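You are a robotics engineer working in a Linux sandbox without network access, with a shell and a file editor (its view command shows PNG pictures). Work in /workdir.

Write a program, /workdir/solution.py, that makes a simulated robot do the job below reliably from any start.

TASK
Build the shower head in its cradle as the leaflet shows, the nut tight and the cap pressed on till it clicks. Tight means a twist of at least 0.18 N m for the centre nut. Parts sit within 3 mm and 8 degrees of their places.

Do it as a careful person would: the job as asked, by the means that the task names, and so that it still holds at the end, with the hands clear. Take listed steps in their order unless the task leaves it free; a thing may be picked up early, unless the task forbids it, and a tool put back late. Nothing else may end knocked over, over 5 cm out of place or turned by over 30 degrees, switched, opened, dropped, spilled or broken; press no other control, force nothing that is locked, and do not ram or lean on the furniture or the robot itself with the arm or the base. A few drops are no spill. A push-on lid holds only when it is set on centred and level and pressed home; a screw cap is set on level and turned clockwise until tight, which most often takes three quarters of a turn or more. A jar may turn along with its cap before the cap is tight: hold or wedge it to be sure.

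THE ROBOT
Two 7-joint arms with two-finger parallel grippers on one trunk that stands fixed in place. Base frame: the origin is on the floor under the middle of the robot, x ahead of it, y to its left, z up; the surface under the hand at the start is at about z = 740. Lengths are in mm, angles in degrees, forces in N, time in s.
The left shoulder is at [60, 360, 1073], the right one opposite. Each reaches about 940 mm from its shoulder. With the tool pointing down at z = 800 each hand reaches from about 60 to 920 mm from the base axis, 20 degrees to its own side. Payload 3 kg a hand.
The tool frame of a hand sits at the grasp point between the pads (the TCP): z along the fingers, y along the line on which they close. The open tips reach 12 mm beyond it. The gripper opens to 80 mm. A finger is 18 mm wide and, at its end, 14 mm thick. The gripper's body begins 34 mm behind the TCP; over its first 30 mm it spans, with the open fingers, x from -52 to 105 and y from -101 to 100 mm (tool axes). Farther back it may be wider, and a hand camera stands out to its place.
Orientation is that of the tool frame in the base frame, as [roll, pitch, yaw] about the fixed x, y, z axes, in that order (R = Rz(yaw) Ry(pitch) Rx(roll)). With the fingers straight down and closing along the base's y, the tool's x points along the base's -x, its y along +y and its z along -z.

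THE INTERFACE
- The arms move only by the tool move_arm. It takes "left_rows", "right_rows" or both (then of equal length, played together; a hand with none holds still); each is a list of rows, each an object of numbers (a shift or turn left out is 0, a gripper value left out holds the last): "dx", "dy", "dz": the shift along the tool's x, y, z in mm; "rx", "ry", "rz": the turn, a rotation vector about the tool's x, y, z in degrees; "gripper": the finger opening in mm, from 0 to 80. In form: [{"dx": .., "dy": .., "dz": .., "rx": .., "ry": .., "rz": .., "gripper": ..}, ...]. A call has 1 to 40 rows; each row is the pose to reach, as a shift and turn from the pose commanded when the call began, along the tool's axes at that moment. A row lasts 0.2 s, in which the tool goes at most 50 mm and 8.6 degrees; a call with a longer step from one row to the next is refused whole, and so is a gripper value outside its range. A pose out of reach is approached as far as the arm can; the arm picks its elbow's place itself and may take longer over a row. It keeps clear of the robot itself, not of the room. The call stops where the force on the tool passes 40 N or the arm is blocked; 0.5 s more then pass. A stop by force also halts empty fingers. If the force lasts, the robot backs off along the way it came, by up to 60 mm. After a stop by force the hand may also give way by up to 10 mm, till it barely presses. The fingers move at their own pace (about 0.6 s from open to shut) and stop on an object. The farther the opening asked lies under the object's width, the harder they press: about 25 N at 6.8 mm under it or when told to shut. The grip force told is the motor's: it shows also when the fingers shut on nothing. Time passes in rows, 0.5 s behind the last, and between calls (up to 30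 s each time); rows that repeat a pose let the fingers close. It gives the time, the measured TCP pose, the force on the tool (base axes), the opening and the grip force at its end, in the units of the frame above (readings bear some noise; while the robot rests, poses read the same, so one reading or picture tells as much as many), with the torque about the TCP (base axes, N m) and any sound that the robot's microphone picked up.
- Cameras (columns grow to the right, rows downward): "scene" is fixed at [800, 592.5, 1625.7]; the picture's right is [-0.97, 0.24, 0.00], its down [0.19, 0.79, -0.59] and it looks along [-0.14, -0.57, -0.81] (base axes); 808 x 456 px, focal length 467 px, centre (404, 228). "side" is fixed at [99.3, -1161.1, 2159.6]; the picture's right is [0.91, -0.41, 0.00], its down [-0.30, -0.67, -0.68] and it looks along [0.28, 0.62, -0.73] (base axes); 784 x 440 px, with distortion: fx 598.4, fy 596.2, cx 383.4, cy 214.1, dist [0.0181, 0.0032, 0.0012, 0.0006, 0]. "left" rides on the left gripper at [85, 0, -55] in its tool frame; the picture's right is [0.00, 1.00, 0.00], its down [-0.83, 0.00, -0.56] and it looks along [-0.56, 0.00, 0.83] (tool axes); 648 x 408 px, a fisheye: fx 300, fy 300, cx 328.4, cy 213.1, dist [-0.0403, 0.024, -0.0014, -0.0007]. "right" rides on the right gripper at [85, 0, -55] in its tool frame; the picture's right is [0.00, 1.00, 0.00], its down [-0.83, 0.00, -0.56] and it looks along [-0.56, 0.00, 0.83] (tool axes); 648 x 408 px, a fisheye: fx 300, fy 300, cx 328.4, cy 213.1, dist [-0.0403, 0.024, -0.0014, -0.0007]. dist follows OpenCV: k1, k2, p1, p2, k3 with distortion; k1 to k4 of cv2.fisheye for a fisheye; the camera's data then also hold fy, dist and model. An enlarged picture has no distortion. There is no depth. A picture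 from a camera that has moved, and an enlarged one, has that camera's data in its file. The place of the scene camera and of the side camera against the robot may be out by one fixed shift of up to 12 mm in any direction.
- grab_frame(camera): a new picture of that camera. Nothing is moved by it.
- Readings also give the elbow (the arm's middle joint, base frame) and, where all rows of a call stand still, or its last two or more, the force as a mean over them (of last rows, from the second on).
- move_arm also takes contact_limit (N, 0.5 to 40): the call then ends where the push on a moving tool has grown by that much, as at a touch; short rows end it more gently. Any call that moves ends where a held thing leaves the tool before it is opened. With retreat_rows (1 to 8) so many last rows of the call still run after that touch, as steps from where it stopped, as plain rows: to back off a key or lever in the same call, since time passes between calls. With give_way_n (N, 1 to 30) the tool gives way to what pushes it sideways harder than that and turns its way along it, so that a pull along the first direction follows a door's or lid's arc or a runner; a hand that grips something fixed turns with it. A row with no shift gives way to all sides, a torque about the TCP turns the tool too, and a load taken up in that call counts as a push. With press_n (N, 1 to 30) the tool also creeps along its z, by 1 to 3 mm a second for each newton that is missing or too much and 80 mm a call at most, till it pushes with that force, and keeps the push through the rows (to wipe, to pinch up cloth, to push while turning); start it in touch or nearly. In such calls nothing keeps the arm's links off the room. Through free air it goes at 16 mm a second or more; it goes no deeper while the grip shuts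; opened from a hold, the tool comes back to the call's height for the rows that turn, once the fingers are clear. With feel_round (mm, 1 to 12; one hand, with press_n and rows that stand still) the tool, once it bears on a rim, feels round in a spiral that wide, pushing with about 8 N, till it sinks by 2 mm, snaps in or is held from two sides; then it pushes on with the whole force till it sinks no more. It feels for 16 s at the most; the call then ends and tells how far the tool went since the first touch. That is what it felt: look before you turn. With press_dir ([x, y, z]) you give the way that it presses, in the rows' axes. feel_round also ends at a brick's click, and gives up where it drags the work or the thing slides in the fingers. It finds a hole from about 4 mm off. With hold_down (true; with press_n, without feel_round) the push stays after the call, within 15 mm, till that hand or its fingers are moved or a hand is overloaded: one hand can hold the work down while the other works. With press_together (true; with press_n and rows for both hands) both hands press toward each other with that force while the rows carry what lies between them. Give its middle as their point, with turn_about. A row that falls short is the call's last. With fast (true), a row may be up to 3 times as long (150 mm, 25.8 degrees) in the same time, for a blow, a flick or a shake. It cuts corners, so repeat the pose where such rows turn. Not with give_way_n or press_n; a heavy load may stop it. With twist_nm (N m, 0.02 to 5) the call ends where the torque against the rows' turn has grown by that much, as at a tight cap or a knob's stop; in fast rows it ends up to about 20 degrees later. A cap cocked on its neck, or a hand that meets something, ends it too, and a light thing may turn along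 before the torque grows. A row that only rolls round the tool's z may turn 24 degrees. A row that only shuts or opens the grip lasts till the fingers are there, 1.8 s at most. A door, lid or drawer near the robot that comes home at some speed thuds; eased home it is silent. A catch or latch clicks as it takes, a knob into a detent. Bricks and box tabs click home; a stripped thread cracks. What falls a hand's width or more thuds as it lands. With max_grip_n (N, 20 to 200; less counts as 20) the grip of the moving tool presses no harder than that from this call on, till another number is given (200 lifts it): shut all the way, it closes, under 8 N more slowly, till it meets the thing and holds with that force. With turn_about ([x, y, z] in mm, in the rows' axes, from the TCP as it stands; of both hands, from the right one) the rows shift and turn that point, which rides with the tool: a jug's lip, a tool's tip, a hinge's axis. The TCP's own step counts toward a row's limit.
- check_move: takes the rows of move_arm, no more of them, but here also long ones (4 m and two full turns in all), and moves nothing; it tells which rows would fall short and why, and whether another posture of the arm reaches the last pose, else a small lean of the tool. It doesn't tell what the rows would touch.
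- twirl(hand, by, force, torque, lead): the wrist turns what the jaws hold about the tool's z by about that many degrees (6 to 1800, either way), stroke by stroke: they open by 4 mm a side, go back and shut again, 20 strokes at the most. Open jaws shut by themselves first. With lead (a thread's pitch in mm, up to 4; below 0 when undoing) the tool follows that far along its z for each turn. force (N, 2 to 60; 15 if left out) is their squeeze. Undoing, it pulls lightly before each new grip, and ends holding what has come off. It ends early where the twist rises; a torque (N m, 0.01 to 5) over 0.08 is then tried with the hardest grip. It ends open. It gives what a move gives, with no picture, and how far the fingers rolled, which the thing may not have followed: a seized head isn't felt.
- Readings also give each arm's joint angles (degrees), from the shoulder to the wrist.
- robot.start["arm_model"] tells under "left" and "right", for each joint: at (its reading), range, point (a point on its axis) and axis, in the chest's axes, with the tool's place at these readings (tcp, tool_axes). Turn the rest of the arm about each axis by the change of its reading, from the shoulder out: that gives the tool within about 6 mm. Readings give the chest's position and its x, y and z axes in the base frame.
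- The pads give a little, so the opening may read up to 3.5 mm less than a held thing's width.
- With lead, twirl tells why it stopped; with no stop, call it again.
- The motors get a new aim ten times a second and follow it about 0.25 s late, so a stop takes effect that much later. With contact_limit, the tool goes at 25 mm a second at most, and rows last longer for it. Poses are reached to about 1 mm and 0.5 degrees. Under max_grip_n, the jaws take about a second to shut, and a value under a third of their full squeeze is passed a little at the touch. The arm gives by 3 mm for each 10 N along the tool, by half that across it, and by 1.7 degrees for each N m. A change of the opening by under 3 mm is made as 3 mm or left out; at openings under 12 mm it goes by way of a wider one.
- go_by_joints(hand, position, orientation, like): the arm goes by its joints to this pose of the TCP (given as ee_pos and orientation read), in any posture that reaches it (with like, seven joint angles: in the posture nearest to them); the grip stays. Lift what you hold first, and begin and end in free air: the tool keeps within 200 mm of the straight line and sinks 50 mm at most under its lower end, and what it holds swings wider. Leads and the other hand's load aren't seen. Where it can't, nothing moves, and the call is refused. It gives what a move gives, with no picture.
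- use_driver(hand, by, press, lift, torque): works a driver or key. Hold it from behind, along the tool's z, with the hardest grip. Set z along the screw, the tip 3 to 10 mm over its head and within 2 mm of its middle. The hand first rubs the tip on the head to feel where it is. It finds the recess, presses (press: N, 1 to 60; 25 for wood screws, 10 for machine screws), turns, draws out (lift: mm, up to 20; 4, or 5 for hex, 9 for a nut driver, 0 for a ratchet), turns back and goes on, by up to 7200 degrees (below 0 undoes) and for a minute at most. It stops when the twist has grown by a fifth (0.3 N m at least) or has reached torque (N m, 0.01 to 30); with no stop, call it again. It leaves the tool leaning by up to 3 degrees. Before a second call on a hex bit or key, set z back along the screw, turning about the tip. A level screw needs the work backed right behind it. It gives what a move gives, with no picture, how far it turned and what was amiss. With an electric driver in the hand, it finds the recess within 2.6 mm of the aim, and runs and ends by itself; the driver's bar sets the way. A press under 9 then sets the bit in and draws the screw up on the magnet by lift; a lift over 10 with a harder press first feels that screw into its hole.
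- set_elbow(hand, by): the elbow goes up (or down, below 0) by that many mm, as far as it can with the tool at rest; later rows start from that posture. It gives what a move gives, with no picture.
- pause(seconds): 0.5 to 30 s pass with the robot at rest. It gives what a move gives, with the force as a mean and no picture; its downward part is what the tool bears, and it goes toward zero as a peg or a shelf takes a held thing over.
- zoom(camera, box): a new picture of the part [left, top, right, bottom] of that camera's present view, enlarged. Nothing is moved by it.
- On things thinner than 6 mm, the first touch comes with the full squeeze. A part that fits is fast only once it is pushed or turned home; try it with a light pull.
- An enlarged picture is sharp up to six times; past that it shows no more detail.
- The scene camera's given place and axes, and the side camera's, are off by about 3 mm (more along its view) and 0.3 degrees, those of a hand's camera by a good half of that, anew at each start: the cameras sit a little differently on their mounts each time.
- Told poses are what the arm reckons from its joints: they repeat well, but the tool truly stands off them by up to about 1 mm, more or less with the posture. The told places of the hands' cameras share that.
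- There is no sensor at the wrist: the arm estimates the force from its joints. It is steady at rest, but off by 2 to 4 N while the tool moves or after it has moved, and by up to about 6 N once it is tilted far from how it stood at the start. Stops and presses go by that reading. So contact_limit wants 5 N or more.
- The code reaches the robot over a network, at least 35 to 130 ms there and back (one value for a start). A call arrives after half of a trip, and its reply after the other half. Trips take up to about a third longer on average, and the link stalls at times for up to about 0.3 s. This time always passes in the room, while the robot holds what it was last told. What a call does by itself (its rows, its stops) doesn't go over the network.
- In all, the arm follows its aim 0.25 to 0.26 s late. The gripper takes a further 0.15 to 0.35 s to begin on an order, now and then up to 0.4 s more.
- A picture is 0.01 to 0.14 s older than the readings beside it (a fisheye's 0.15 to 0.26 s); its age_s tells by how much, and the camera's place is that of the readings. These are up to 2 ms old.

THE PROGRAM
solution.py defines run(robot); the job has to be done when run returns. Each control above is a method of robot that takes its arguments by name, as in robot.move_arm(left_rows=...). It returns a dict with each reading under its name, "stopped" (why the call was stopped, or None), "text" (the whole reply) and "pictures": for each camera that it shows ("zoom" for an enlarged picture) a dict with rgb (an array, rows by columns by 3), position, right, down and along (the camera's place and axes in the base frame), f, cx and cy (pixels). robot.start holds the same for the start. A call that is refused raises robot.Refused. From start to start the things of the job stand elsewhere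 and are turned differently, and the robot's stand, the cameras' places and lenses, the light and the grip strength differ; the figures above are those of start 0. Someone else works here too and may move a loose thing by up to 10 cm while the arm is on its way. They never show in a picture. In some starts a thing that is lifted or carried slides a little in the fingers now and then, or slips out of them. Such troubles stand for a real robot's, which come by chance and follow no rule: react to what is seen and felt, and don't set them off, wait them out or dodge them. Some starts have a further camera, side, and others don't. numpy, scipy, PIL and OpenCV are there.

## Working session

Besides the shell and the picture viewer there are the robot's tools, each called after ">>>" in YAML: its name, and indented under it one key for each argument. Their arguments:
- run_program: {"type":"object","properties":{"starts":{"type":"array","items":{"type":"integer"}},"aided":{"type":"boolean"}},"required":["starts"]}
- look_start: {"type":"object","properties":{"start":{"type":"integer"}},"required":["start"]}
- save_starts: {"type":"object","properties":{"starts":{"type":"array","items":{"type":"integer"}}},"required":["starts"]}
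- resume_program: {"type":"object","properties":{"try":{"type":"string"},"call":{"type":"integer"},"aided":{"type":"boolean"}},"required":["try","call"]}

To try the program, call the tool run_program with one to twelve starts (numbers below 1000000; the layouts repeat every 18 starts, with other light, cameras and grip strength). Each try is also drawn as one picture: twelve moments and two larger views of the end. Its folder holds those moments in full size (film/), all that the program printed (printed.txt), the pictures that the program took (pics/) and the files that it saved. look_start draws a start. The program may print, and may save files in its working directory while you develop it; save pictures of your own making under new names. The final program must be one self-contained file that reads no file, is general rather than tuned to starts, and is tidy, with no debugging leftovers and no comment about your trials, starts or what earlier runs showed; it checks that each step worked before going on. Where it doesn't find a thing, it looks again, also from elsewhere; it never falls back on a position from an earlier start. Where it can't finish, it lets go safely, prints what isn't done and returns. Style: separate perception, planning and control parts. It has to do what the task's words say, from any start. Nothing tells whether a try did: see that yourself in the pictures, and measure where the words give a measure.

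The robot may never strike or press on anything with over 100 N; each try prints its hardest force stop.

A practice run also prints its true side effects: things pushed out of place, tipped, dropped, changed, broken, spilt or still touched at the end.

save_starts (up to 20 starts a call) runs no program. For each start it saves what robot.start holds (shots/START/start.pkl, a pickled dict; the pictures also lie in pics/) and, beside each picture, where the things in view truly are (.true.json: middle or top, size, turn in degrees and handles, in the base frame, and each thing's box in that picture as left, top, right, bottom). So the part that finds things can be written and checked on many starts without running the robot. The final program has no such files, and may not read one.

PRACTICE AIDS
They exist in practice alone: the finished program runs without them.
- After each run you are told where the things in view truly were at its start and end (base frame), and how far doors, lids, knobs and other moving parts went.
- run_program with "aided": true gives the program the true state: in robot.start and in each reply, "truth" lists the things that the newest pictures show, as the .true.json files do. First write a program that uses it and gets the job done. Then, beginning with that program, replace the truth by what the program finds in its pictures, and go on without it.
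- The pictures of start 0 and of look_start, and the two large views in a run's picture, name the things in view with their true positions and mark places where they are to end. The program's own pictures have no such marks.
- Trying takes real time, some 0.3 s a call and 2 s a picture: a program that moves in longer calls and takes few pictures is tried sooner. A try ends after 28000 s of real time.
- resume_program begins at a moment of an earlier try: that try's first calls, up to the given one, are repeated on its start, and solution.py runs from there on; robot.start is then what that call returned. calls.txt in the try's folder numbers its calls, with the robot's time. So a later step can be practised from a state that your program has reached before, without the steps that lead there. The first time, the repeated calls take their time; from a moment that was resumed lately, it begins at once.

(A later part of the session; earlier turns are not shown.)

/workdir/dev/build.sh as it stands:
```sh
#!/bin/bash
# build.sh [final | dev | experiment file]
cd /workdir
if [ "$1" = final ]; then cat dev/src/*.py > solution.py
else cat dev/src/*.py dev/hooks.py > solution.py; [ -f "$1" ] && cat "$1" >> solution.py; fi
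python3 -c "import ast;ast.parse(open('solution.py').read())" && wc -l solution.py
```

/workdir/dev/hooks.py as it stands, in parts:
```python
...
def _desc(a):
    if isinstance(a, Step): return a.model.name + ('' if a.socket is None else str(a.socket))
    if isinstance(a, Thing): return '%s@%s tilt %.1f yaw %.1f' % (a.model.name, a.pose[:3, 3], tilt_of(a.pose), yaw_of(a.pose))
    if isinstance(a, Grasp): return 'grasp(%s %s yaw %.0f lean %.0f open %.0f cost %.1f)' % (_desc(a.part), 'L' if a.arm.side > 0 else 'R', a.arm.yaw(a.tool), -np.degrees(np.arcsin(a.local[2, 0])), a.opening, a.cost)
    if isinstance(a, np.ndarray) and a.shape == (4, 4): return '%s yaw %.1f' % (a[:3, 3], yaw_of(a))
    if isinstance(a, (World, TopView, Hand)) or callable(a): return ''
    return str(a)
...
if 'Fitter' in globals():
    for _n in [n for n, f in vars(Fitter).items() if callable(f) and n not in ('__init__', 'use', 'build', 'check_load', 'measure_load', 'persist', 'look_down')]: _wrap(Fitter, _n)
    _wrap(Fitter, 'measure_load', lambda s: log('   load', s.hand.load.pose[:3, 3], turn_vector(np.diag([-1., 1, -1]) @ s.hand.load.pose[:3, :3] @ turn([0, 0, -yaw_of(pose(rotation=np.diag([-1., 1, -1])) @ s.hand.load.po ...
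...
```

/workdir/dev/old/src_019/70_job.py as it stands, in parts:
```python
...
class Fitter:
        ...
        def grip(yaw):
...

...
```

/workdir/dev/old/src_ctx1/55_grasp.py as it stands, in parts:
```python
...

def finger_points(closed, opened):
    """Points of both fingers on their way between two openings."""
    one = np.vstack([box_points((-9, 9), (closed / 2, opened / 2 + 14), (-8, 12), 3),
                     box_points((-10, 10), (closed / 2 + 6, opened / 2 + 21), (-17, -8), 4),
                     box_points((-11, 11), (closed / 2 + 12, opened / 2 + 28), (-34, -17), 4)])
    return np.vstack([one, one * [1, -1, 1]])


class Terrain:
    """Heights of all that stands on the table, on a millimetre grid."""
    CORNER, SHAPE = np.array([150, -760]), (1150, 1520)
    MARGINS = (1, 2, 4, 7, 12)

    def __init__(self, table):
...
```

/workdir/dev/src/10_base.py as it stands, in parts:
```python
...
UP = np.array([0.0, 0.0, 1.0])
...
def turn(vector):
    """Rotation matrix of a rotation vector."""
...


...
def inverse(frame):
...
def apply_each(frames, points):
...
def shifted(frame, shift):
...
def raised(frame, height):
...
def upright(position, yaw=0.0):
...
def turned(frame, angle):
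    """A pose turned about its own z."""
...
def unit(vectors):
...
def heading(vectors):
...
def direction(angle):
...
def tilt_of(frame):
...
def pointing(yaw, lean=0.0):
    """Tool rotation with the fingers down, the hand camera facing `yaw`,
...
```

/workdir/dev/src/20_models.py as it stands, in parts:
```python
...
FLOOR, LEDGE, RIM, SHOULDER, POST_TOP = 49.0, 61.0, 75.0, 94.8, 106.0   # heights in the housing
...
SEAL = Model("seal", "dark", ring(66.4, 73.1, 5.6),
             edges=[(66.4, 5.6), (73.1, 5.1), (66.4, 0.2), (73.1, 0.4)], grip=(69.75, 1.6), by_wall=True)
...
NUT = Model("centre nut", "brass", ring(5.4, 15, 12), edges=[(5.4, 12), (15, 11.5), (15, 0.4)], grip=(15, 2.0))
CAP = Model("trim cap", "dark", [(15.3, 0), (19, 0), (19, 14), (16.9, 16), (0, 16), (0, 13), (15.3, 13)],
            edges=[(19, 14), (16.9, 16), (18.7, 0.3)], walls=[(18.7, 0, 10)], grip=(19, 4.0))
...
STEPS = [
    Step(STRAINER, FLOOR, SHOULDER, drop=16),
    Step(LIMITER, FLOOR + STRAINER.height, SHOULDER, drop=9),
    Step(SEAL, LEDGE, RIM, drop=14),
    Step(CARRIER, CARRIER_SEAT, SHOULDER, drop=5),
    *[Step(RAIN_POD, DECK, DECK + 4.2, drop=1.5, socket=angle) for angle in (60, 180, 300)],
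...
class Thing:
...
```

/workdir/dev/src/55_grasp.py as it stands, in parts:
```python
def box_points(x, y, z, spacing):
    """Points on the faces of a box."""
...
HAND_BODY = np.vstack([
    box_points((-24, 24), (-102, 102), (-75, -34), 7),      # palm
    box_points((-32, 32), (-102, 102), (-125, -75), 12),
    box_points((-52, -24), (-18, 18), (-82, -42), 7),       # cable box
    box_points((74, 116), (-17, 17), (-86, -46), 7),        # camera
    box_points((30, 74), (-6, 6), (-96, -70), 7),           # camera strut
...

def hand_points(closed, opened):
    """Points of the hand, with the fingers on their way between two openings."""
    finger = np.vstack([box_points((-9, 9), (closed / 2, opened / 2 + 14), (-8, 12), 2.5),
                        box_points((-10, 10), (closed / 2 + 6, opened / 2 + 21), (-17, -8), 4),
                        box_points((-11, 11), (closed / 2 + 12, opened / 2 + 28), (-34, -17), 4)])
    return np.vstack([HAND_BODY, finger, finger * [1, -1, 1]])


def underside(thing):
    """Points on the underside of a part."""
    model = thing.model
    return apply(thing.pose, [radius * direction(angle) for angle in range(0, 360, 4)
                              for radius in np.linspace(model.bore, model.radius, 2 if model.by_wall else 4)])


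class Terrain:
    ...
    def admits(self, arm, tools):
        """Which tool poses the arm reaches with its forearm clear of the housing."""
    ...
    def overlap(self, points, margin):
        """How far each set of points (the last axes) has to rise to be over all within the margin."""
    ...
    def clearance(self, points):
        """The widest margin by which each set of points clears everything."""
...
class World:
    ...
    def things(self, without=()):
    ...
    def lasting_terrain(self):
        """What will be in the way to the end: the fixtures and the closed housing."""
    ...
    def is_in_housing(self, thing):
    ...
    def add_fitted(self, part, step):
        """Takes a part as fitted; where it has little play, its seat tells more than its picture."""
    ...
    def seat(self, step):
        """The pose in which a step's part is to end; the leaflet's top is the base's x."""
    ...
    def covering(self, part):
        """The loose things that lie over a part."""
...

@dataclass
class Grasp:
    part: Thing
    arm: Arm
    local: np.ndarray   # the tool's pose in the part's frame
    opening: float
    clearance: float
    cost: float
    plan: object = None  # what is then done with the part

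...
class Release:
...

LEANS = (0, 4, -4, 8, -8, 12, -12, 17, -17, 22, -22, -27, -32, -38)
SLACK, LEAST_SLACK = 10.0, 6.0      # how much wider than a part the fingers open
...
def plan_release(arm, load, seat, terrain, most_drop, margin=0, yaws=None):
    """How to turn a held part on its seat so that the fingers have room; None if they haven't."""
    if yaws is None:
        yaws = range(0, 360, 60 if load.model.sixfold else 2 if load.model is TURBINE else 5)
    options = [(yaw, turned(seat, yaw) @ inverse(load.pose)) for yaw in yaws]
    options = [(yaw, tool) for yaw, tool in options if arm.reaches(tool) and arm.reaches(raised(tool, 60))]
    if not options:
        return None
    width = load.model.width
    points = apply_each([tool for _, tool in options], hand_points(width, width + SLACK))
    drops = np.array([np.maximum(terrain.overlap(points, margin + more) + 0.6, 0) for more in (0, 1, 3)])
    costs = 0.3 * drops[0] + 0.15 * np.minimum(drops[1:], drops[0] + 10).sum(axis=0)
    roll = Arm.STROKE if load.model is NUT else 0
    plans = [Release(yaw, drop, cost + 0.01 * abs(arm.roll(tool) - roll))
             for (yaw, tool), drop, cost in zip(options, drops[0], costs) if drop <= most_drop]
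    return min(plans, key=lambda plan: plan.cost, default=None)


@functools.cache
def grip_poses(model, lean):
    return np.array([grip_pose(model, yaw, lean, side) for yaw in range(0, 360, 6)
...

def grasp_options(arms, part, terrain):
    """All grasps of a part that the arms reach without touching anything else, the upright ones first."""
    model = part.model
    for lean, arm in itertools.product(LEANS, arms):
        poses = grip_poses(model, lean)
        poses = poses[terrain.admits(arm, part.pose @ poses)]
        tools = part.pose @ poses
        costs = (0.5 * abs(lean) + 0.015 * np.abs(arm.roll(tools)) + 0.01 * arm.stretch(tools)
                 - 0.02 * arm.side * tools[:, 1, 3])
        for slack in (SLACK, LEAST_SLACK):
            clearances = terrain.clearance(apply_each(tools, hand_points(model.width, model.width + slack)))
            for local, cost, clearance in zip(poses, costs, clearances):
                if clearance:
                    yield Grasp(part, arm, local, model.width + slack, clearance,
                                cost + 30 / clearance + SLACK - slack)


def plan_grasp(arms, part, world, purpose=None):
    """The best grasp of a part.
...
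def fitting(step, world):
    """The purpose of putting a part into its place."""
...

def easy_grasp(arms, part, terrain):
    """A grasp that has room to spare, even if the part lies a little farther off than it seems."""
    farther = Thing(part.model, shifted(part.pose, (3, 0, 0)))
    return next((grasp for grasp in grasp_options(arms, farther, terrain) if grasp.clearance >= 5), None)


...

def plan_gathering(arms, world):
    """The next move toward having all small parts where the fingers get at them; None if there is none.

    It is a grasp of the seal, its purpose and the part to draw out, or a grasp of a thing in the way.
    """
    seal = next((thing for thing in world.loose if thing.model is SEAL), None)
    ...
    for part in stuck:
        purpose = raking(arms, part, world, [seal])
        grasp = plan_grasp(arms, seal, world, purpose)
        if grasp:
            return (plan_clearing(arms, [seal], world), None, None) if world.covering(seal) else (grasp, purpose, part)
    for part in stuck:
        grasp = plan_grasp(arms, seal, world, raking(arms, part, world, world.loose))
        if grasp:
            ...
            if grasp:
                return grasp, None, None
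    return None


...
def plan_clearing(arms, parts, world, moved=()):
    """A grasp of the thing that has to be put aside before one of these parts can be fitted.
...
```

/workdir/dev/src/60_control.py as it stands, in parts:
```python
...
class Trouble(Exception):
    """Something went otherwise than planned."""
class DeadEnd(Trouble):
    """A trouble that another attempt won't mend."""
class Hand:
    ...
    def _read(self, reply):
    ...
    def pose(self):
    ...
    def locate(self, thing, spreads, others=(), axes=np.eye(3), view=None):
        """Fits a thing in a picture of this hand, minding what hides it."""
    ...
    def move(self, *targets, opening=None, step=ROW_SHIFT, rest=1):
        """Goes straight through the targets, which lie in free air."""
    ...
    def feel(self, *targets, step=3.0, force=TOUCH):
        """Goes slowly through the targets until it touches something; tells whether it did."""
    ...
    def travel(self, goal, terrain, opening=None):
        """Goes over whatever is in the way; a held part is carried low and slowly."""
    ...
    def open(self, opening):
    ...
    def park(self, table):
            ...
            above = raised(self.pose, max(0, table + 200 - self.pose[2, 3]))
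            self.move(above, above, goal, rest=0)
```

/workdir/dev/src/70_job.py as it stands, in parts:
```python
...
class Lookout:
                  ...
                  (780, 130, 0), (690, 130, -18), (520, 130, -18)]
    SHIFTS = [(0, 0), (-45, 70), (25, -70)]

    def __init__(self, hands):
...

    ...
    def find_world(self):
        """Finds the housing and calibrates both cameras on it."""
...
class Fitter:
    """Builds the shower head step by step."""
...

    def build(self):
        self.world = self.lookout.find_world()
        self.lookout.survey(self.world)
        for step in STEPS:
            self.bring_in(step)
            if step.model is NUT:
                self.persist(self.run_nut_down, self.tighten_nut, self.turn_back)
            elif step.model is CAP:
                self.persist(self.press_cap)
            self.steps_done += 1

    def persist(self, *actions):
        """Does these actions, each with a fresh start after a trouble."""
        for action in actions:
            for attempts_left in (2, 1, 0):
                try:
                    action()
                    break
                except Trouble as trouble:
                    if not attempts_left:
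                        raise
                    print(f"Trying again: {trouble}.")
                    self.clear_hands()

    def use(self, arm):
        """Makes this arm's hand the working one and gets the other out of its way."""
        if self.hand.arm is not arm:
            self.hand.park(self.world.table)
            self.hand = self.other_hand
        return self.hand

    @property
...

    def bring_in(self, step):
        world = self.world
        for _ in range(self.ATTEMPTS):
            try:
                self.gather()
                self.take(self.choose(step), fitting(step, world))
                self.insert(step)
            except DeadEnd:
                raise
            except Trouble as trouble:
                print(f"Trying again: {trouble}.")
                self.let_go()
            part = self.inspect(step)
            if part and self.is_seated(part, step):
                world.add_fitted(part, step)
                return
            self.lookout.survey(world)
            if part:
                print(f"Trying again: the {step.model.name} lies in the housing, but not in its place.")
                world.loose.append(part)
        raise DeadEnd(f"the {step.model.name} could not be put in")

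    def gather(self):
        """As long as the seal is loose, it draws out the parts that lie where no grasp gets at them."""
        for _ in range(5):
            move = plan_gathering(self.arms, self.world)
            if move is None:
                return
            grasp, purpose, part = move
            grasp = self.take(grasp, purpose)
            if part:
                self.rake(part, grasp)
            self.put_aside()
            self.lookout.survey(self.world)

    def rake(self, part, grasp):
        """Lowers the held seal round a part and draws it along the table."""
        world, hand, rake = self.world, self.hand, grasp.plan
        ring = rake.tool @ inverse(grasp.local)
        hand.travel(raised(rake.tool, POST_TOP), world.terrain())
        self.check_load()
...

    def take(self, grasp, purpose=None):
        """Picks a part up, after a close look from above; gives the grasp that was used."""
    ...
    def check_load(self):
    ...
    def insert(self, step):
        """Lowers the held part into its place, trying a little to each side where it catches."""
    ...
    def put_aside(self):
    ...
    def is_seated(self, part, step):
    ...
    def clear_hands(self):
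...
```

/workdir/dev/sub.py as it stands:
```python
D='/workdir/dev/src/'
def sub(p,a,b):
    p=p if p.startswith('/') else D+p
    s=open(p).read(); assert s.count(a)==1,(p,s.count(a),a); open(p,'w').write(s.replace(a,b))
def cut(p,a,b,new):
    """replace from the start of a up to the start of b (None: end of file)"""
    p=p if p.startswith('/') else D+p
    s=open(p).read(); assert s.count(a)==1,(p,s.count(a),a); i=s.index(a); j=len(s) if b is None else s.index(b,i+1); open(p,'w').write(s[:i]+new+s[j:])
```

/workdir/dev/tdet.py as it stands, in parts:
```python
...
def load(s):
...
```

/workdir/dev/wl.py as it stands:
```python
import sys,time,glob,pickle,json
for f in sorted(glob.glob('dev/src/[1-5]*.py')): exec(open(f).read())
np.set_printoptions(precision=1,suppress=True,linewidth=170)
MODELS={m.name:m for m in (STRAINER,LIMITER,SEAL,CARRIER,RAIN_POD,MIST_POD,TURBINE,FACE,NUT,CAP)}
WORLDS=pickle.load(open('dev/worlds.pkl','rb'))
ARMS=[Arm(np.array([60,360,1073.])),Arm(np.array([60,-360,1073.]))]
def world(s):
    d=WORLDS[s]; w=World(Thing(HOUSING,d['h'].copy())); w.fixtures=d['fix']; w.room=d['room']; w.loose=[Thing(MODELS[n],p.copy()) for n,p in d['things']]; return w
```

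```bash
cd /workdir; PYTHONPATH=dev python3 - <<'E'
from sub import *
sub('55_grasp.py','''@dataclass
class Rake:
    tool: np.ndarray    # the tool's pose with the seal round the part
    way: np.ndarray     # its shift from there
    cost: float
''','''@dataclass
class Sweep:
    """A move that takes a part along the table, with a finger or with the held seal."""
    part: Thing
    arm: Arm
    tool: np.ndarray    # the tool's pose at the start
    way: np.ndarray     # its shift from there
    cost: float
''')
cut('55_grasp.py','def easy_grasp(','def plan_gathering(','''def any_grasp(arms, part, terrain):
    return next(grasp_options(arms, part, terrain), None)


def easy_grasp(arms, part, terrain):
    """A fairly upright grasp with room to spare, even if the part lies a little farther off than it seems."""
    farther = Thing(part.model, shifted(part.pose, (3, 0, 0)))
    options = grasp_options(arms, farther, terrain, [lean for lean in LEANS if abs(lean) < 25])
    return next((grasp for grasp in options if grasp.clearance >= 5), None)


def rake_poses(model, grip):
    """Tool poses with the seal round a part that is to be drawn along x, the roomy ones first.

    The seal is slanted: low behind the part, high on the side where it is gripped.
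    """
    poses = []
    shapes = [(8, 0), (14, 0), (20, 0), (20, 15), (14, 25), (8, 20), (8, 35), (6, 48)]
    for gap, (slant, aside), side in itertools.product((10, 5.5), shapes, (1, -1)):
        if aside or side > 0:
            offset = (SEAL.bore * math.cos(math.radians(slant)) - model.radius - gap) * direction(side * aside)
            rise = 1.2 + SEAL.radius * math.sin(math.radians(slant))
            slanted = pose(offset + rise * UP, turn((0, -slant, 0)))
            poses += [turned(slanted, spin - heading(grip[:3, 3])) for spin in (0, 30, -30, 60, -60, 90, -90)]
    return np.array(poses) @ grip


def push_poses(model):
    """Tool poses with one finger of the open hand behind a part that is to be pushed along x, the upright ones first."""
    poses = []
    tilts = sorted(itertools.product((0, 10, -10, 20, -20, -32), (0, 15, -15, 28, -28, 38, -38)),
                   key=lambda tilt: math.hypot(*tilt))
    for (lean, slant), yaw, side in itertools.product(tilts, (0, 90, 180, 270), (1, -1)):
        pitch, roll = (slant, lean) if yaw % 180 else (lean, slant)
        leaning = pointing(yaw, lean) @ turn((slant, 0, 0))
        rotation = turn((0, pitch, 0)) @ turn((roll, 0, 0)) @ pointing(yaw)
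        if side * rotation[2, 1] < 0.01:
            finger = finger_points(80, 80) * [1, side, 1] @ rotation.T
            tip = rotation @ (0, side * 47, 12)
            for height in (2, 6.5)[:1 + (model.height > 11)]:
                rise = height - finger[:, 2].min()
                lead = finger[finger[:, 2] + rise < model.height + 2, 0].max()
                poses.append(pose((-lead - model.radius - 5, -tip[1], rise), rotation))
    return np.array(poses)


class Sweeper:
    """Plans how to take a part along the table to where `find_grasp` gets at it."""
    IDLE = 8    # the way before the part is met

    def __init__(self, arms, part, world, find_grasp, ignored=()):
        self.arms, self.part, self.find_grasp = arms, part, find_grasp
        self.terrain, self.lasting = world.terrain(without=[part, *ignored]), world.lasting_terrain()
        self.end_cost = functools.cache(self._end_cost)

    def _end_cost(self, angle, length):
        end = Thing(self.part.model, shifted(self.part.pose, length * direction(angle)))
        grasp = self.find_grasp(self.arms, end, self.lasting)
        crowding = 60 / max(self.terrain.clearance(underside(end) + UP), 1)
        return grasp.cost + crowding - 0.05 * length if grasp else np.inf

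    def _best(self, arm, starts, points, margin):
        part, terrain, sweeps = self.part, self.terrain, []
        for angle in range(0, 360, 15):
            tools = upright(part.pose[:3, 3], angle) @ starts
            for length in range(0, 140, 8):
                way = length * direction(angle)
                tools = tools[terrain.admits(arm, shifted(tools, way))]
                tools = tools[terrain.overlap(apply_each(shifted(tools, way), points), margin) < -0.8]
                if not len(tools) or terrain.overlap(underside(part) + way * (1 - self.IDLE / max(length, 8)) + UP, 2) > 0:
                    break
                if length in (24, 32, 40) or length > 40 and length % 16 == 0:
                    cost = self.end_cost(angle, length - self.IDLE) + 0.2 * (180 - tilt_of(tools[0]))
                    sweeps.append(Sweep(part, arm, tools[0], way, cost))
        return cheapest(sweeps)

    def rake(self, arm, load):
        """The purpose of drawing the part with the held seal."""
        points = np.vstack([hand_points(SEAL.width, SEAL.width), underside(load)])
        return self._best(arm, rake_poses(self.part.model, inverse(load.pose)), points, 4)

    def push(self):
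        return cheapest(self._best(arm, push_poses(self.part.model), hand_points(80, 80), 3) for arm in self.arms)


def plan_push(arms, parts, world):
    """A push with a finger for one of these parts, if it lies where no grasp gets at it."""
    lasting = world.lasting_terrain()
    return cheapest(Sweeper(arms, part, world, any_grasp).push() for part in parts
                    if not (part.model.large or world.is_in_housing(part) or world.covering(part)
                            or any_grasp(arms, part, lasting)))


''')
sub('55_grasp.py','''        leaning = pointing(yaw, lean) @ turn((slant, 0, 0))
        rotation = turn((0, pitch, 0)) @ turn((roll, 0, 0)) @ pointing(yaw)
''','''        rotation = turn((0, pitch, 0)) @ turn((roll, 0, 0)) @ pointing(yaw)
''')
sub('55_grasp.py','(0, 10, -10, 20, -20, -32), (0, 15','(0, 10, -10, 20, -20, 32, -32), (0, 15')
sub('55_grasp.py','''        purpose = raking(arms, part, world, [seal])
''','''        purpose = Sweeper(arms, part, world, easy_grasp, [seal]).rake
''')
sub('55_grasp.py','''            return (plan_clearing(arms, [seal], world), None, None) if world.covering(seal) else (grasp, purpose, part)
''','''            return (plan_clearing(arms, [seal], world), None) if world.covering(seal) else (grasp, purpose)
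''')
sub('55_grasp.py','raking(arms, part, world, world.loose))','Sweeper(arms, part, world, easy_grasp, world.loose).rake)')
sub('55_grasp.py','''                return grasp, None, None
    return None
''','''                return grasp, None
    return None, None
''')
sub('55_grasp.py','''    """The next move toward having all small parts where the fingers get at them; None if there is none.

    It is a grasp of the seal, its purpose and the part to draw out, or a grasp of a thing in the way.
''','''    """The next move toward having all small parts where the fingers get at them, if there is one.

    It is a grasp of the seal with the purpose of raking, or a grasp of a thing in the way with no purpose.
''')
sub('55_grasp.py','''def grasp_options(arms, part, terrain):''','''def grasp_options(arms, part, terrain, leans=LEANS):''')
sub('55_grasp.py','itertools.product(LEANS, arms)','itertools.product(leans, arms)')
cut('55_grasp.py','def hand_points(','def underside(','''def finger_points(closed, opened):
    """Points of one finger on its way between two openings."""
    return np.vstack([box_points((-9, 9), (closed / 2, opened / 2 + 14), (-8, 12), 2.5),
                      box_points((-10, 10), (closed / 2 + 6, opened / 2 + 21), (-17, -8), 4),
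                      box_points((-11, 11), (closed / 2 + 12, opened / 2 + 28), (-34, -17), 4)])


def hand_points(closed, opened):
    finger = finger_points(closed, opened)
    return np.vstack([HAND_BODY, finger, finger * [1, -1, 1]])


''')
sub('55_grasp.py','''LEANS = (0, 4''','''def cheapest(plans):
    """The plan that costs least; None if there is no feasible one."""
    return min((plan for plan in plans if plan and plan.cost < np.inf), key=lambda plan: plan.cost, default=None)


LEANS = (0, 4''')
sub('55_grasp.py','''    plans = [Release(yaw, drop, cost + 0.01 * abs(arm.roll(tool) - roll))
             for (yaw, tool), drop, cost in zip(options, drops[0], costs) if drop <= most_drop]
    return min(plans, key=lambda plan: plan.cost, default=None)
''','''    return cheapest(Release(yaw, drop, cost + 0.01 * abs(arm.roll(tool) - roll))
                    for (yaw, tool), drop, cost in zip(options, drops[0], costs) if drop <= most_drop)
''')
# job
cut('70_job.py','    def build(self):','    def use(self','''    def build(self):
        self.world = self.persist(self.lookout.find_world)
        self.survey()
        for step in STEPS:
            self.bring_in(step)
            if step.model is NUT:
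                for action in (self.run_nut_down, self.tighten_nut, self.turn_back):
                    self.persist(action)
            elif step.model is CAP:
                self.persist(self.press_cap)
            self.steps_done += 1

    def persist(self, action, *arguments):
        """Does an action, with a fresh start after a trouble."""
        for _ in range(2):
            try:
                return action(*arguments)
            except Trouble as trouble:
                self.recover(trouble)
        return action(*arguments)

    def recover(self, trouble):
        if isinstance(trouble, DeadEnd):
            raise trouble
        print(f"Trying again: {trouble}.")
        self.clear_hands()

    def survey(self):
        self.persist(self.lookout.survey, self.world)

''')
cut('70_job.py','    def bring_in(self','    def take(self','''    def bring_in(self, step):
        world = self.world
        for _ in range(self.ATTEMPTS):
            try:
                self.gather()
                self.take(self.choose(step), fitting(step, world))
                self.insert(step)
            except Trouble as trouble:
                self.recover(trouble)
            part = self.persist(self.inspect, step)
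            if part and self.is_seated(part, step):
                world.add_fitted(part, step)
                return
            self.survey()
            if part:
                print(f"Trying again: the {step.model.name} lies in the housing, but not in its place.")
                world.loose.append(part)
        raise DeadEnd(f"the {step.model.name} could not be put in")

    def gather(self):
        """As long as the seal is loose, it draws out the parts that lie where the fingers hardly get at them."""
        world = self.world
        for _ in range(5):
            grasp, raking = plan_gathering(self.arms, world)
            if grasp is None:
                return
            grasp = self.take(grasp, raking)
            if raking:
                hand, ring = self.hand, grasp.plan.tool @ inverse(grasp.local)
                hand.travel(raised(grasp.plan.tool, POST_TOP), world.terrain())
                self.check_load()
                self.sweep(grasp.plan.part, ring @ inverse(hand.load.pose), grasp.plan.way)
            self.put_aside()
            self.survey()

    def sweep(self, part, start, way):
        """From above its start, the hand goes down behind a part and takes it along the table."""
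        hand = self.hand
        blockers = self.world.things() + [hand.held] * bool(hand.load) if hand.load else self.world.things()
        fit = hand.locate(part, [(2, 2, 0.7, 0.2, 0.2, 0)], blockers)
        if fit.support > 0.55:
            start = shifted(start, (fit.pose - part.pose)[:3, 3] * [1, 1, 0])
        hand.move(raised(start, 90), rest=2)
        if hand.feel(start, step=5) and hand.pose[2, 3] > start[2, 3] + 4:
            raise Trouble(f"the way down behind the {part.model.name} is blocked")
        hand.feel(shifted(start, way), step=4)
        part.pose = shifted(part.pose, way - Sweeper.IDLE * unit(way))
        above = raised(shifted(hand.pose, -5 * unit(way)), 25)
        hand.move(raised(above, -24), above, step=5, rest=0)

    def choose(self, step):
        """A grasp for the step's part; first it is got free, and what hides it is put aside."""
        world, moved, looks = self.world, [], 0
        while looks < 4 and len(moved) < 6:
            parts = [thing for thing in world.loose if thing.model is step.model]
            parts = list(filter(world.is_in_housing, parts)) or parts
            purpose = fitting(step, world)
            grasp = cheapest(plan_grasp(self.arms, part, world, purpose) for part in parts if not world.covering(part))
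            if grasp:
                return grasp
            if push := plan_push(self.arms, parts, world):
                moved.append(step.model)
                self.use(push.arm).travel(raised(push.tool, POST_TOP), world.terrain(), 80)
                self.sweep(push.part, push.tool, push.way)
            elif (parts or looks) and (grasp := plan_clearing(self.arms, parts, world, moved)):
                moved.append(grasp.part.model)
                self.take(grasp)
                self.put_aside()
            else:
                looks += 1
            self.survey()
        raise DeadEnd(f"the {step.model.name} is nowhere to be {'reached' if parts else 'seen'}")

''')
sub('70_job.py','''        blockers = self.world.things() + [hand.held] * bool(hand.load) if hand.load else self.world.things()
''','''        blockers = self.world.things() + ([hand.held] if hand.load else [])
''')
sub('70_job.py','(25, -70)]','(-10, -70)]')
sub('60_control.py','''            self.move(above, above, goal, rest=0)
''','''            self.move(above, above, goal, rest=0)
            self._untwist()

    def _untwist(self):
        """The upper arm winds up little by little, until the shoulder's joint runs out; this unwinds it."""
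        joints = self.reply[f"{self.name}_joint angles"]
        if abs(joints[2]) > 35:
            with contextlib.suppress(self.robot.Refused):
                self._read(self.robot.go_by_joints(
                    hand=self.name, position=self.reply[f"{self.name}_ee_pos"],
                    orientation=self.reply[f"{self.name}_orientation"], like=(joints * (np.arange(7) % 2)).tolist()))
''')
E
cat > dev/tnudge.py <<'E'
exec(open('dev/wl.py').read())
S=pickle.load(open('dev/stuck.pkl','rb')); S=[(7,'flow limiter',pose([754,-4,740])),(13,'mist pod',pose([774,21,740]))]+[x for x in S if x[2][0,3]<900][::2]
for s,n,p in S[int(sys.argv[1])::2]:
    w=world(s); part=Thing(MODELS[n],p); w.loose=[part]; t0=time.time(); r=plan_push(ARMS,[part],w)
    print(s,n[:6],(p-w.housing.pose)[:2,3],'%.0fs'%(time.time()-t0),r and ('LR'[int(r.arm.side<0)],r.way[:2],'tilt %.0f cost %.0f'%(180-tilt_of(r.tool),r.cost),r.tool[:3,3],r.tool[:3,2]*100),flush=True)
E
(python3 dev/tnudge.py 0 > /tmp/a0 & python3 dev/tnudge.py 1 > /tmp/a1; wait); cat /tmp/a0 /tmp/a1 | sed 's/array//g'
```

```text
7 flow l [104.  -4.] 6s None
0 mist p [103.5 -19.2] 20s ('R', ([ -29. , -108.2]), 'tilt 39 cost 16', ([777. ,  60.4, 790.3]), ([ -1.1,  63.1, -77.6]))
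1 flow l [234.2 -20.6] 0s None
2 mist p [107.3 -18.6] 15s ('R', ([32. , 55.4]), 'tilt 39 cost 21', ([761.3,  34. , 790.3]), ([ 15.3,  61.2, -77.6]))
3 strain [124.  -13.2] 13s ('R', ([ -64. , -110.9]), 'tilt 39 cost 21', ([807.5,  40.6, 785.8]), ([ 15.3,  61.2, -77.6]))
3 strain [110.9  -2.1] 5s None
4 rain p [220.3  47.5] 1s None
5 mist p [121.6  -0.7] 11s ('L', ([ 32. , -55.4]), 'tilt 39 cost 23', ([775.5,  -3.4, 790.3]), ([ 15.3, -61.2, -77.6]))
6 strain [104.9  55.9] 25s ('L', ([-64. , 110.9]), 'tilt 39 cost 19', ([788.3, -97.9, 785.8]), ([ 15.3, -61.2, -77.6]))
6 strain [189.6  82.4] 4s ('R', ([-64. , 110.9]), 'tilt 20 cost 12', ([827. ,  -4. , 756.4]), ([ 29.6,  17.1, -94. ]))
6 flow l [196.6 -15. ] 2s ('R', ([-16. , -27.7]), 'tilt 39 cost 31', ([874. , -63.4, 785.8]), ([ 45.4,  43.8, -77.6]))
13 mist p [107.1   5. ] 15s ('L', ([  0., 128.]), 'tilt 10 cost 9', ([759.2,  76. , 759.9]), ([-17.4,   0. , -98.5]))
13 mist p [124. -29.] 10s ('L', ([20.7, 77.3]), 'tilt 28 cost 17', ([754.2, -53. , 782.4]), ([-12.2, -45.3, -88.3]))
0 mist p [116.2   3.7] 13s ('R', ([28.3, 28.3]), 'tilt 48 cost 27', ([773.1,   1.6, 791.5]), ([ -0.6,  74.4, -66.8]))
2 mist p [216.1 -58.9] 1s None
2 turbin [200.2 -56.9] 1s ('R', ([-32. ,  55.4]), 'tilt 35 cost 26', ([841.8,  -5.1, 770.4]), ([ 34.9,  45.5, -81.9]))
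3 strain [135.9  33.2] 14s ('L', ([-48. ,  83.1]), 'tilt 39 cost 18', ([819.4, -20.6, 785.8]), ([ 15.3, -61.2, -77.6]))
3 strain [126.2 -13.1] 15s ('R', ([ -0., -48.]), 'tilt 28 cost 21', ([776.2,  55.7, 777.9]), ([  0. ,  46.9, -88.3]))
4 trim c [208.5  79.7] 2s ('R', ([ 8.3, 30.9]), 'tilt 20 cost 42', ([834.3, -94.6, 760.9]), ([ 33. ,  -8.9, -94. ]))
5 turbin [117.5  12.6] 12s ('L', ([ 16.6, -61.8]), 'tilt 39 cost 21', ([768. ,  18.6, 785.8]), ([ -1.1, -63.1, -77.6]))
6 strain [110.3  23.8] 8s ('R', ([10.4, 38.6]), 'tilt 18 cost 27', ([765.7, -64. , 768.9]), ([-10.2,  29.1, -95.1]))
6 flow l [117.2  46.5] 23s ('R', ([  -0., -128.]), 'tilt 39 cost 21', ([769.3,   4.9, 785.8]), ([-17.4,  60.6, -77.6]))
7 flow l [211.4 -19.7] 1s ('R', ([-48. ,  83.1]), 'tilt 42 cost 27', ([850.5, -13.5, 780.5]), ([ 26. ,  61. , -74.9]))
16 rain p [ 99.4 -50.8] 11s ('R', ([-90.5, -90.5]), 'tilt 39 cost 15', ([859.5, -43.7, 790.3]), ([ 30.6,  55.2, -77.6]))
```

```bash
cd /workdir; PYTHONPATH=dev python3 - <<'E'
from sub import *
cut('55_grasp.py','class Sweeper:','def plan_gathering(','''class Sweeper:
    """Plans how to take a part along the table to where the fingers get at it."""
    IDLE = 8            # the way before the part is met
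    AWKWARD, STUCK = 100, 300      # costs of ending where it is hard, or still not possible, to grasp

    def __init__(self, arms, part, world, ignored=()):
        self.arms, self.part = arms, part
        self.terrain, self.lasting = world.terrain(without=[part, *ignored]), world.lasting_terrain()
        self.end_cost = functools.cache(self._end_cost)

    def _end_cost(self, angle, length):
        end = Thing(self.part.model, shifted(self.part.pose, length * direction(angle)))
        crowding = 60 / max(self.terrain.clearance(underside(end) + UP), 1)
        for find, extra in ((easy_grasp, 0), (any_grasp, self.AWKWARD)):
            if grasp := find(self.arms, end, self.lasting):
                return grasp.cost + extra + crowding - 0.05 * length
        return self.STUCK - length

    def _best(self, arm, starts, points, margin):
        part, terrain, sweeps = self.part, self.terrain, []
        for angle in range(0, 360, 15):
            tools = upright(part.pose[:3, 3], angle) @ starts
            for length in range(0, 140, 8):
                way, moved = length * direction(angle), max(length - self.IDLE, 0)
                tools = tools[terrain.admits(arm, shifted(tools, way))]
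                tools = tools[terrain.overlap(apply_each(shifted(tools, way), points), margin) < -0.8]
                if not len(tools) or terrain.overlap(underside(part) + moved * direction(angle) + UP, 2) > 0:
                    break
                if length > 20 and (length < 64 or length % 16 == 0):
                    cost = self.end_cost(angle, moved) + 0.4 * (180 - tilt_of(tools[0]))
                    sweeps.append(Sweep(part, arm, tools[0], way, cost))
        return cheapest(sweeps)

    def rake(self, arm, load):
        """The purpose of drawing the part with the held seal to where it is easy to grasp."""
        points = np.vstack([hand_points(SEAL.width, SEAL.width), underside(load)])
        sweep = self._best(arm, rake_poses(self.part.model, inverse(load.pose)), points, 4)
        return sweep if sweep and sweep.cost < self.AWKWARD - 10 else None

    def push(self):
        return cheapest(self._best(arm, push_poses(self.part.model), hand_points(80, 80), 3) for arm in self.arms)


def plan_push(arms, parts, world):
    """A push with a finger for one of these parts, if it lies where no grasp gets at it."""
    lasting = world.lasting_terrain()
    return cheapest(Sweeper(arms, part, world).push() for part in parts
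                    if not (part.model.large or world.is_in_housing(part) or world.covering(part)
                            or any_grasp(arms, part, lasting)))


''')
sub('55_grasp.py','Sweeper(arms, part, world, easy_grasp, [seal])','Sweeper(arms, part, world, [seal])')
sub('55_grasp.py','Sweeper(arms, part, world, easy_grasp, world.loose)','Sweeper(arms, part, world, world.loose)')
E
(python3 dev/tnudge.py 0 > /tmp/a0 & python3 dev/tnudge.py 1 > /tmp/a1; wait); cat /tmp/a0 /tmp/a1 | sed 's/array//g'; cat dev/ehead.py
```

```text
7 flow l [104.  -4.] 10s ('R', ([28. , 48.5]), 'tilt 42 cost 138', ([761.1,   0. , 786.6]), ([ -0.7,  67.2, -74. ]))
0 mist p [103.5 -19.2] 30s ('R', ([ -29. , -108.2]), 'tilt 39 cost 23', ([777. ,  60.4, 790.3]), ([ -1.1,  63.1, -77.6]))
1 flow l [234.2 -20.6] 0s None
2 mist p [107.3 -18.6] 27s ('L', ([ 16.6, -61.8]), 'tilt 30 cost 24', ([761.9,  22.2, 783.7]), ([ -4.8, -49.2, -87. ]))
3 strain [124.  -13.2] 24s ('R', ([ -64. , -110.9]), 'tilt 39 cost 25', ([807.5,  40.6, 785.8]), ([ 15.3,  61.2, -77.6]))
3 strain [110.9  -2.1] 9s ('R', ([24. , 41.6]), 'tilt 42 cost 277', ([764.8,  -3.6, 786.6]), ([ -0.7,  67.2, -74. ]))
4 rain p [220.3  47.5] 1s ('R', ([12. , 20.8]), 'tilt 20 cost 292', ([ 830.3, -113.7,  760.9]), ([ 29.6, -17.1, -94. ]))
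5 mist p [121.6  -0.7] 19s ('R', ([20. , 34.6]), 'tilt 30 cost 30', ([778.4,   6.9, 783.7]), ([  8.1,  48.7, -87. ]))
6 strain [104.9  55.9] 39s ('L', ([ 41.6, -24. ]), 'tilt 20 cost 24', ([691.1,  -2.5, 756.4]), ([-17.1, -29.6, -94. ]))
6 strain [189.6  82.4] 6s ('R', ([-64. , 110.9]), 'tilt 20 cost 16', ([827. ,  -4. , 756.4]), ([ 29.6,  17.1, -94. ]))
6 flow l [196.6 -15. ] 3s ('R', ([-16. , -27.7]), 'tilt 39 cost 34', ([874. , -63.4, 785.8]), ([ 45.4,  43.8, -77.6]))
13 mist p [107.1   5. ] 23s ('L', ([  0., 128.]), 'tilt 10 cost 11', ([759.2,  76. , 759.9]), ([-17.4,   0. , -98.5]))
13 mist p [124. -29.] 14s ('L', ([16.6, 61.8]), 'tilt 28 cost 24', ([754.2, -53. , 782.4]), ([-12.2, -45.3, -88.3]))
0 mist p [116.2   3.7] 21s ('L', ([ 14.5, -54.1]), 'tilt 39 cost 29', ([769.3,   0.1, 790.3]), ([ -1.1, -63.1, -77.6]))
2 mist p [216.1 -58.9] 1s ('R', ([-6.2, 23.2]), 'tilt 42 cost 301', ([857.5,  -1.5, 780.5]), ([ 40.9,  52.2, -74.9]))
2 turbin [200.2 -56.9] 2s ('R', ([-32. ,  55.4]), 'tilt 35 cost 36', ([841.8,  -5.1, 770.4]), ([ 34.9,  45.5, -81.9]))
3 strain [135.9  33.2] 24s ('L', ([-48. ,  83.1]), 'tilt 39 cost 25', ([819.4, -20.6, 785.8]), ([ 15.3, -61.2, -77.6]))
3 strain [126.2 -13.1] 28s ('R', ([ -0., -64.]), 'tilt 28 cost 26', ([776.2,  55.7, 777.9]), ([  0. ,  46.9, -88.3]))
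4 trim c [208.5  79.7] 2s ('R', ([ 8.3, 30.9]), 'tilt 20 cost 146', ([834.3, -94.6, 760.9]), ([ 33. ,  -8.9, -94. ]))
5 turbin [117.5  12.6] 21s ('L', ([ 16.6, -61.8]), 'tilt 39 cost 33', ([768. ,  18.6, 785.8]), ([ -1.1, -63.1, -77.6]))
6 strain [110.3  23.8] 14s ('L', ([ 28.3, -28.3]), 'tilt 42 cost 32', ([763.7, -73.8, 786.6]), ([ 16.7, -65.1, -74. ]))
6 flow l [117.2  46.5] 41s ('L', ([ 17., -17.]), 'tilt 10 cost 21', ([718.1,  -1.4, 755.4]), ([-12.3, -12.3, -98.5]))
7 flow l [211.4 -19.7] 2s ('R', ([-48. ,  83.1]), 'tilt 42 cost 33', ([850.5, -13.5, 780.5]), ([ 26. ,  61. , -74.9]))
16 rain p [ 99.4 -50.8] 15s ('R', ([-90.5, -90.5]), 'tilt 39 cost 23', ([859.5, -43.7, 790.3]), ([ 30.6,  55.2, -77.6]))
NAMES={'white strainer':STRAINER,'flow limiter':LIMITER,'rubber seal':SEAL,'pod carrier':CARRIER,'rain pod':RAIN_POD,'mist pod':MIST_POD,'pulse turbine':TURBINE,'spray face':FACE,'centre nut':NUT,'trim cap':CAP,'shower housing':HOUSING}
TIP={STRAINER:3,LIMITER:2.5,SEAL:2.6,CARRIER:5.5,RAIN_POD:11.5,MIST_POD:11.5,TURBINE:3.5,FACE:11.5,NUT:2.5,CAP:4}
def local_grasp(model,yaw,lean,side=1):
    R=pointing(0,lean); c,s=math.cos(math.radians(lean)),abs(math.sin(math.radians(lean)))
    tip=max(TIP[model]-(9*c-4*s)*s/c, model.grip[1]+1.2)
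    p=np.array([0,side*model.grip[0] if model is SEAL else 0,tip+4*c+9*s])
    return upright([0,0,0],yaw)@pose(p-8*R[:,2],R)
def width(m): return 6.7 if m is SEAL else 2*m.grip[0]
def viewpoint(hand,point,yaw,lean,dist):
    R=pointing(yaw,lean); return pose(point-R@apply(hand.mount,[0,0,dist]),R)
def locate(hand,thing,spread,blockers=(),axes=np.eye(3)):
    v=hand.zoom(thing.middle,thing.model.radius*1.1+2.5*max(spread[:3])+(10 if thing.model is HOUSING else 0))
    return EdgeFit(v,thing,spread,[hand.gripper,*blockers],axes).solve()
def park(h): h.move(pose([400,h.arm.side*400,1020],pointing(0)))
def cal(h,housing):
    c=housing.pose[:3,3]+RIM*UP; n=h.arm.neutral_yaw(c); b=h.arm.bearing(c)-90*h.arm.side; S=[]
    s=h.arm.side
    for yaw,lean,d in((n+80*s,0,260),(n+100*s,0,190),(n,0,190),(b,20,205),(b,-22,175),(n-100*s,0,190)):
        T=viewpoint(h,c,yaw,lean,d)
        if not h.arm.reaches(T): log('skip',yaw,lean); continue
        h.move(T,rest=2); f=locate(h,housing,[5,5,5,.3,.3,0])
        S.append((h.pose,inverse(h.pose@h.mount)@f.pose))
    m0=h.mount; h.mount,P,w=calibrate(h.mount,S); log('CAL',h.name,(inverse(m0)@h.mount)[:3,3],turn_vector((inverse(m0)@h.mount)[:3,:3]),P[:3,3],w)
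    return P
def tr(robot,hand,name):
    robot.grab_frame(camera='scene')
    log('   TRUTH',[(t['name'],t['centre'],t['foot_top_z'],t['tilt'],t['yaw']) for t in robot.truth if t['name'] in name])
def shot(hand,point,r,name):
    v=hand.zoom(point,r); cv2.imwrite(name+'.jpg',cv2.rotate((255*(v.rgb[...,::-1]/255.)**.7).astype(np.uint8),cv2.ROTATE_180))

def hands0(robot):
    L,R=Hand(robot,'left'),Hand(robot,'right')
    R.mount=R.mount@pose([-1.78,.91,1.64],turn([-.14,0,-.05])); L.mount=L.mount@pose([.69,.07,-5.56],turn([-.03,.1,-.03]))
    return L,R
def resumed0(robot):
    now=robot.start; robot.start=_pk.load(open('/workdir/shots/0/start.pkl','rb')); L,R=hands0(robot); L._read(now); R._read(now); return L,R
```

```bash
cd /workdir; PYTHONPATH=dev python3 - <<'E'
from sub import *
sub('55_grasp.py','def push_poses(model):','@functools.cache\ndef push_poses(model):')
E
sed -i "s/'persist', 'look_down')/'persist', 'look_down', 'recover')/" dev/hooks.py
python3 - <<'E'
s=open('/workdir/dev/hooks.py').read()
s=s.replace("if isinstance(a, (World, TopView, Hand))","if isinstance(a, np.ndarray) and a.shape == (3,): return str(a)\n    if isinstance(a, (World, TopView, Hand))")
open('/workdir/dev/hooks.py','w').write(s)
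E
dev/build.sh dev
```

```text
2030 solution.py
```

>>> run_program:
  starts: [7,13,15]
  aided: true

```text
start 7: the program ran to its end; ended at 891 s after 514 calls; force stops 0; side effects: none; picture: runs/023_start7/film.png
truly, at the start (base frame, mm): white strainer middle [519.0, -63.0, 744.0], turned 106.0 degrees; flow limiter middle [791.0, -48.0, 744.0], turned -75.0 degrees; rubber seal middle [585.0, 195.0, 753.0], turned -90.0 degrees; pod carrier middle [765.0, 195.0, 757.0], turned -90.0 degrees; rain pod middle [597.0, -330.0, 750.0], turned -120.0 degrees; mist pod middle [637.0, -261.0, 750.0], turned -117.0 degrees; rain pod middle [534.0, -210.0, 750.0], turned 138.0 degrees; mist pod middle [518.0, -459.0, 750.0], turned -165.0 degrees; rain pod middle [442.0, -6.0, 750.0], turned 60.0 degrees; mist pod middle [474.0, -334.0, 750.0], turned 177.0 degrees; pulse turbine middle [389.0, -204.0, 745.0], turned 75.0 degrees; spray face middle [756.0, -471.0, 750.0], turned 63.0 degrees; centre nut middle [569.0, 392.0, 746.0], turned 65.0 degrees; trim cap middle [837.0, 405.0, 748.0], turned 64.0 degrees; shower housing middle [650.0, 0.0, 796.0], turned -90.0 degrees
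truly, at the end (base frame, mm): white strainer middle [650.0, 0.0, 793.0], turned 123.0 degrees; flow limiter middle [649.0, 0.0, 802.0], turned -131.0 degrees; rubber seal middle [650.0, 0.0, 804.0], turned -152.0 degrees; pod carrier middle [650.0, 0.0, 814.0], turned -91.0 degrees; rain pod middle [673.0, 39.0, 821.0], turned -90.0 degrees; mist pod middle [626.0, -39.0, 821.0], turned -105.0 degrees; rain pod middle [604.0, 1.0, 821.0], turned 146.0 degrees; mist pod middle [695.0, -1.0, 821.0], turned -130.0 degrees; rain pod middle [672.0, -40.0, 821.0], turned 43.0 degrees; mist pod middle [627.0, 41.0, 821.0], turned -145.0 degrees; pulse turbine middle [650.0, 1.0, 816.0], turned 62.0 degrees; spray face middle [649.0, 1.0, 825.0], turned 149.0 degrees; centre nut middle [649.0, 0.0, 841.0], turned 147.0 degrees; trim cap middle [649.0, 0.0, 843.0], turned 30.0 degrees
The shower head is built.

start 13: the program ran to its end; ended at 1218 s after 660 calls; force stops 0; side effects: none; picture: runs/023_start13/film.png
truly, at the start (base frame, mm): white strainer middle [782.0, 20.0, 744.0], turned -132.0 degrees; flow limiter middle [497.0, 93.0, 744.0], turned -111.0 degrees; rubber seal middle [585.0, 245.0, 753.0], turned -90.0 degrees; pod carrier middle [765.0, 245.0, 757.0], turned -90.0 degrees; rain pod middle [517.0, -19.0, 750.0], turned -93.0 degrees; mist pod middle [821.0, -64.0, 750.0], turned 99.0 degrees; rain pod middle [643.0, -162.0, 750.0], turned -35.0 degrees; mist pod middle [802.0, 96.0, 750.0], turned 95.0 degrees; rain pod middle [588.0, -217.0, 750.0], turned 161.0 degrees; mist pod middle [387.0, -6.0, 750.0], turned 118.0 degrees; pulse turbine middle [505.0, -252.0, 745.0], turned 41.0 degrees; spray face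 middle [858.0, -305.0, 750.0], turned 91.0 degrees; centre nut middle [531.0, 406.0, 746.0], turned -20.0 degrees; trim cap middle [650.0, 376.0, 748.0], turned 46.0 degrees; shower housing middle [650.0, 50.0, 796.0], turned -90.0 degrees
truly, at the end (base frame, mm): white strainer middle [650.0, 48.0, 793.0], turned -158.0 degrees; flow limiter middle [650.0, 49.0, 802.0], turned -131.0 degrees; rubber seal middle [650.0, 49.0, 804.0], turned -104.0 degrees; pod carrier middle [650.0, 48.0, 814.0], turned -92.0 degrees; rain pod middle [671.0, 8.0, 821.0], turned -86.0 degrees; mist pod middle [626.0, 9.0, 821.0], turned 135.0 degrees; rain pod middle [605.0, 50.0, 821.0], turned -15.0 degrees; mist pod middle [628.0, 89.0, 821.0], turned 55.0 degrees; rain pod middle [675.0, 87.0, 821.0], turned -179.0 degrees; mist pod middle [696.0, 47.0, 821.0], turned 106.0 degrees; pulse turbine middle [650.0, 48.0, 816.0], turned 39.0 degrees; spray face middle [650.0, 50.0, 825.0], turned 148.0 degrees; centre nut middle [650.0, 49.0, 841.0], turned 62.0 degrees; trim cap middle [650.0, 49.0, 843.0], turned 16.0 degrees
Trying again: the fingers didn't close on the seal.
Trying again: the pod carrier slipped out of the left hand.
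Trying again: the mist pod slipped out of the right hand.
The shower head is built.

start 15: the program ran to its end; ended at 1562 s after 872 calls; force stops 0; side effects: none; picture: runs/023_start15/film.png
truly, at the start (base frame, mm): white strainer middle [845.0, -405.0, 744.0], turned -15.0 degrees; flow limiter middle [491.0, -6.0, 744.0], turned 3.0 degrees; rubber seal middle [635.0, 95.0, 753.0], turned -90.0 degrees; pod carrier middle [536.0, 328.0, 747.0], turned -115.0 degrees; rain pod middle [564.0, -138.0, 750.0], turned -162.0 degrees; mist pod middle [825.0, -127.0, 750.0], turned -37.0 degrees; rain pod middle [556.0, -397.0, 750.0], turned -103.0 degrees; mist pod middle [444.0, -260.0, 750.0], turned -36.0 degrees; rain pod middle [674.0, -261.0, 750.0], turned -120.0 degrees; mist pod middle [647.0, -375.0, 750.0], turned 62.0 degrees; pulse turbine middle [700.0, -447.0, 745.0], turned 4.0 degrees; spray face middle [845.0, -485.0, 754.0], turned 124.0 degrees; centre nut middle [820.0, -38.0, 746.0], turned 30.0 degrees; trim cap middle [818.0, 280.0, 748.0], turned 164.0 degrees
truly, at the end (base frame, mm): white strainer middle [699.0, -100.0, 793.0], turned 9.0 degrees; flow limiter middle [699.0, -99.0, 802.0], turned -15.0 degrees; rubber seal middle [700.0, -99.0, 804.0], turned 141.0 degrees; pod carrier middle [699.0, -100.0, 814.0], turned -151.0 degrees; rain pod middle [721.0, -140.0, 821.0], turned -148.0 degrees; mist pod middle [675.0, -139.0, 821.0], turned -61.0 degrees; rain pod middle [723.0, -61.0, 821.0], turned -78.0 degrees; mist pod middle [677.0, -60.0, 821.0], turned -28.0 degrees; rain pod middle [653.0, -99.0, 821.0], turned -106.0 degrees; mist pod middle [744.0, -101.0, 821.0], turned 84.0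 degrees; pulse turbine middle [699.0, -99.0, 816.0], turned 86.0 degrees; spray face middle [699.0, -99.0, 825.0], turned 148.0 degrees; centre nut middle [700.0, -99.0, 841.0], turned -100.0 degrees; trim cap middle [700.0, -99.0, 843.0], turned 137.0 degrees
Trying again: the fingers didn't close on the seal.
Trying again: the spray face slipped out of the right hand.
Trying again: the centre nut slipped out of the left hand.
The shower head is built.
```

>>> save_starts:
  starts: [7,13]

```text
shots/7: start.pkl, pics/000_scene.true.json, pics/000_right.true.json, pics/000_left.true.json, pics/000_side.true.json
shots/13: start.pkl, pics/000_scene.true.json, pics/000_right.true.json, pics/000_left.true.json, pics/000_side.true.json
```

```bash
cd /workdir; cat > dev/resume.py <<'E'
def experiment(robot):
    now = robot.start
    S, K, N = min(CASES.items(), key=lambda c: abs(c[0] - now['t']))[1]
    robot.start = _pk.load(open('/workdir/shots/%d/start.pkl' % S, 'rb'))
    f = Fitter(robot)
    for h in f.hands: h._read(now)
    f.world = w = f.lookout.find_world()
    for step in STEPS[:K]: w.add_fitted(Thing(step.model, w.seat(step)), step)
    f.survey()
    for step in STEPS[K:K + N]: f.bring_in(step)
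    f.clear_hands()
E
(cat dev/resume.py; echo "CASES={152:(7,1,1),546:(13,9,1)}") > dev/e7.py; dev/build.sh dev/e7.py; sed -n '92,95p' runs/021_start7/calls.txt;  sed -n '300,303p' runs/021_start13/calls.txt
```

```text
2042 solution.py
92 149.6 s move_arm
93 152.2 s move_arm
94 156.2 s move_arm
95 156.2 s zoom
300 543.9 s move_arm
301 546.3 s move_arm
302 551.2 s move_arm
303 551.4 s zoom
```

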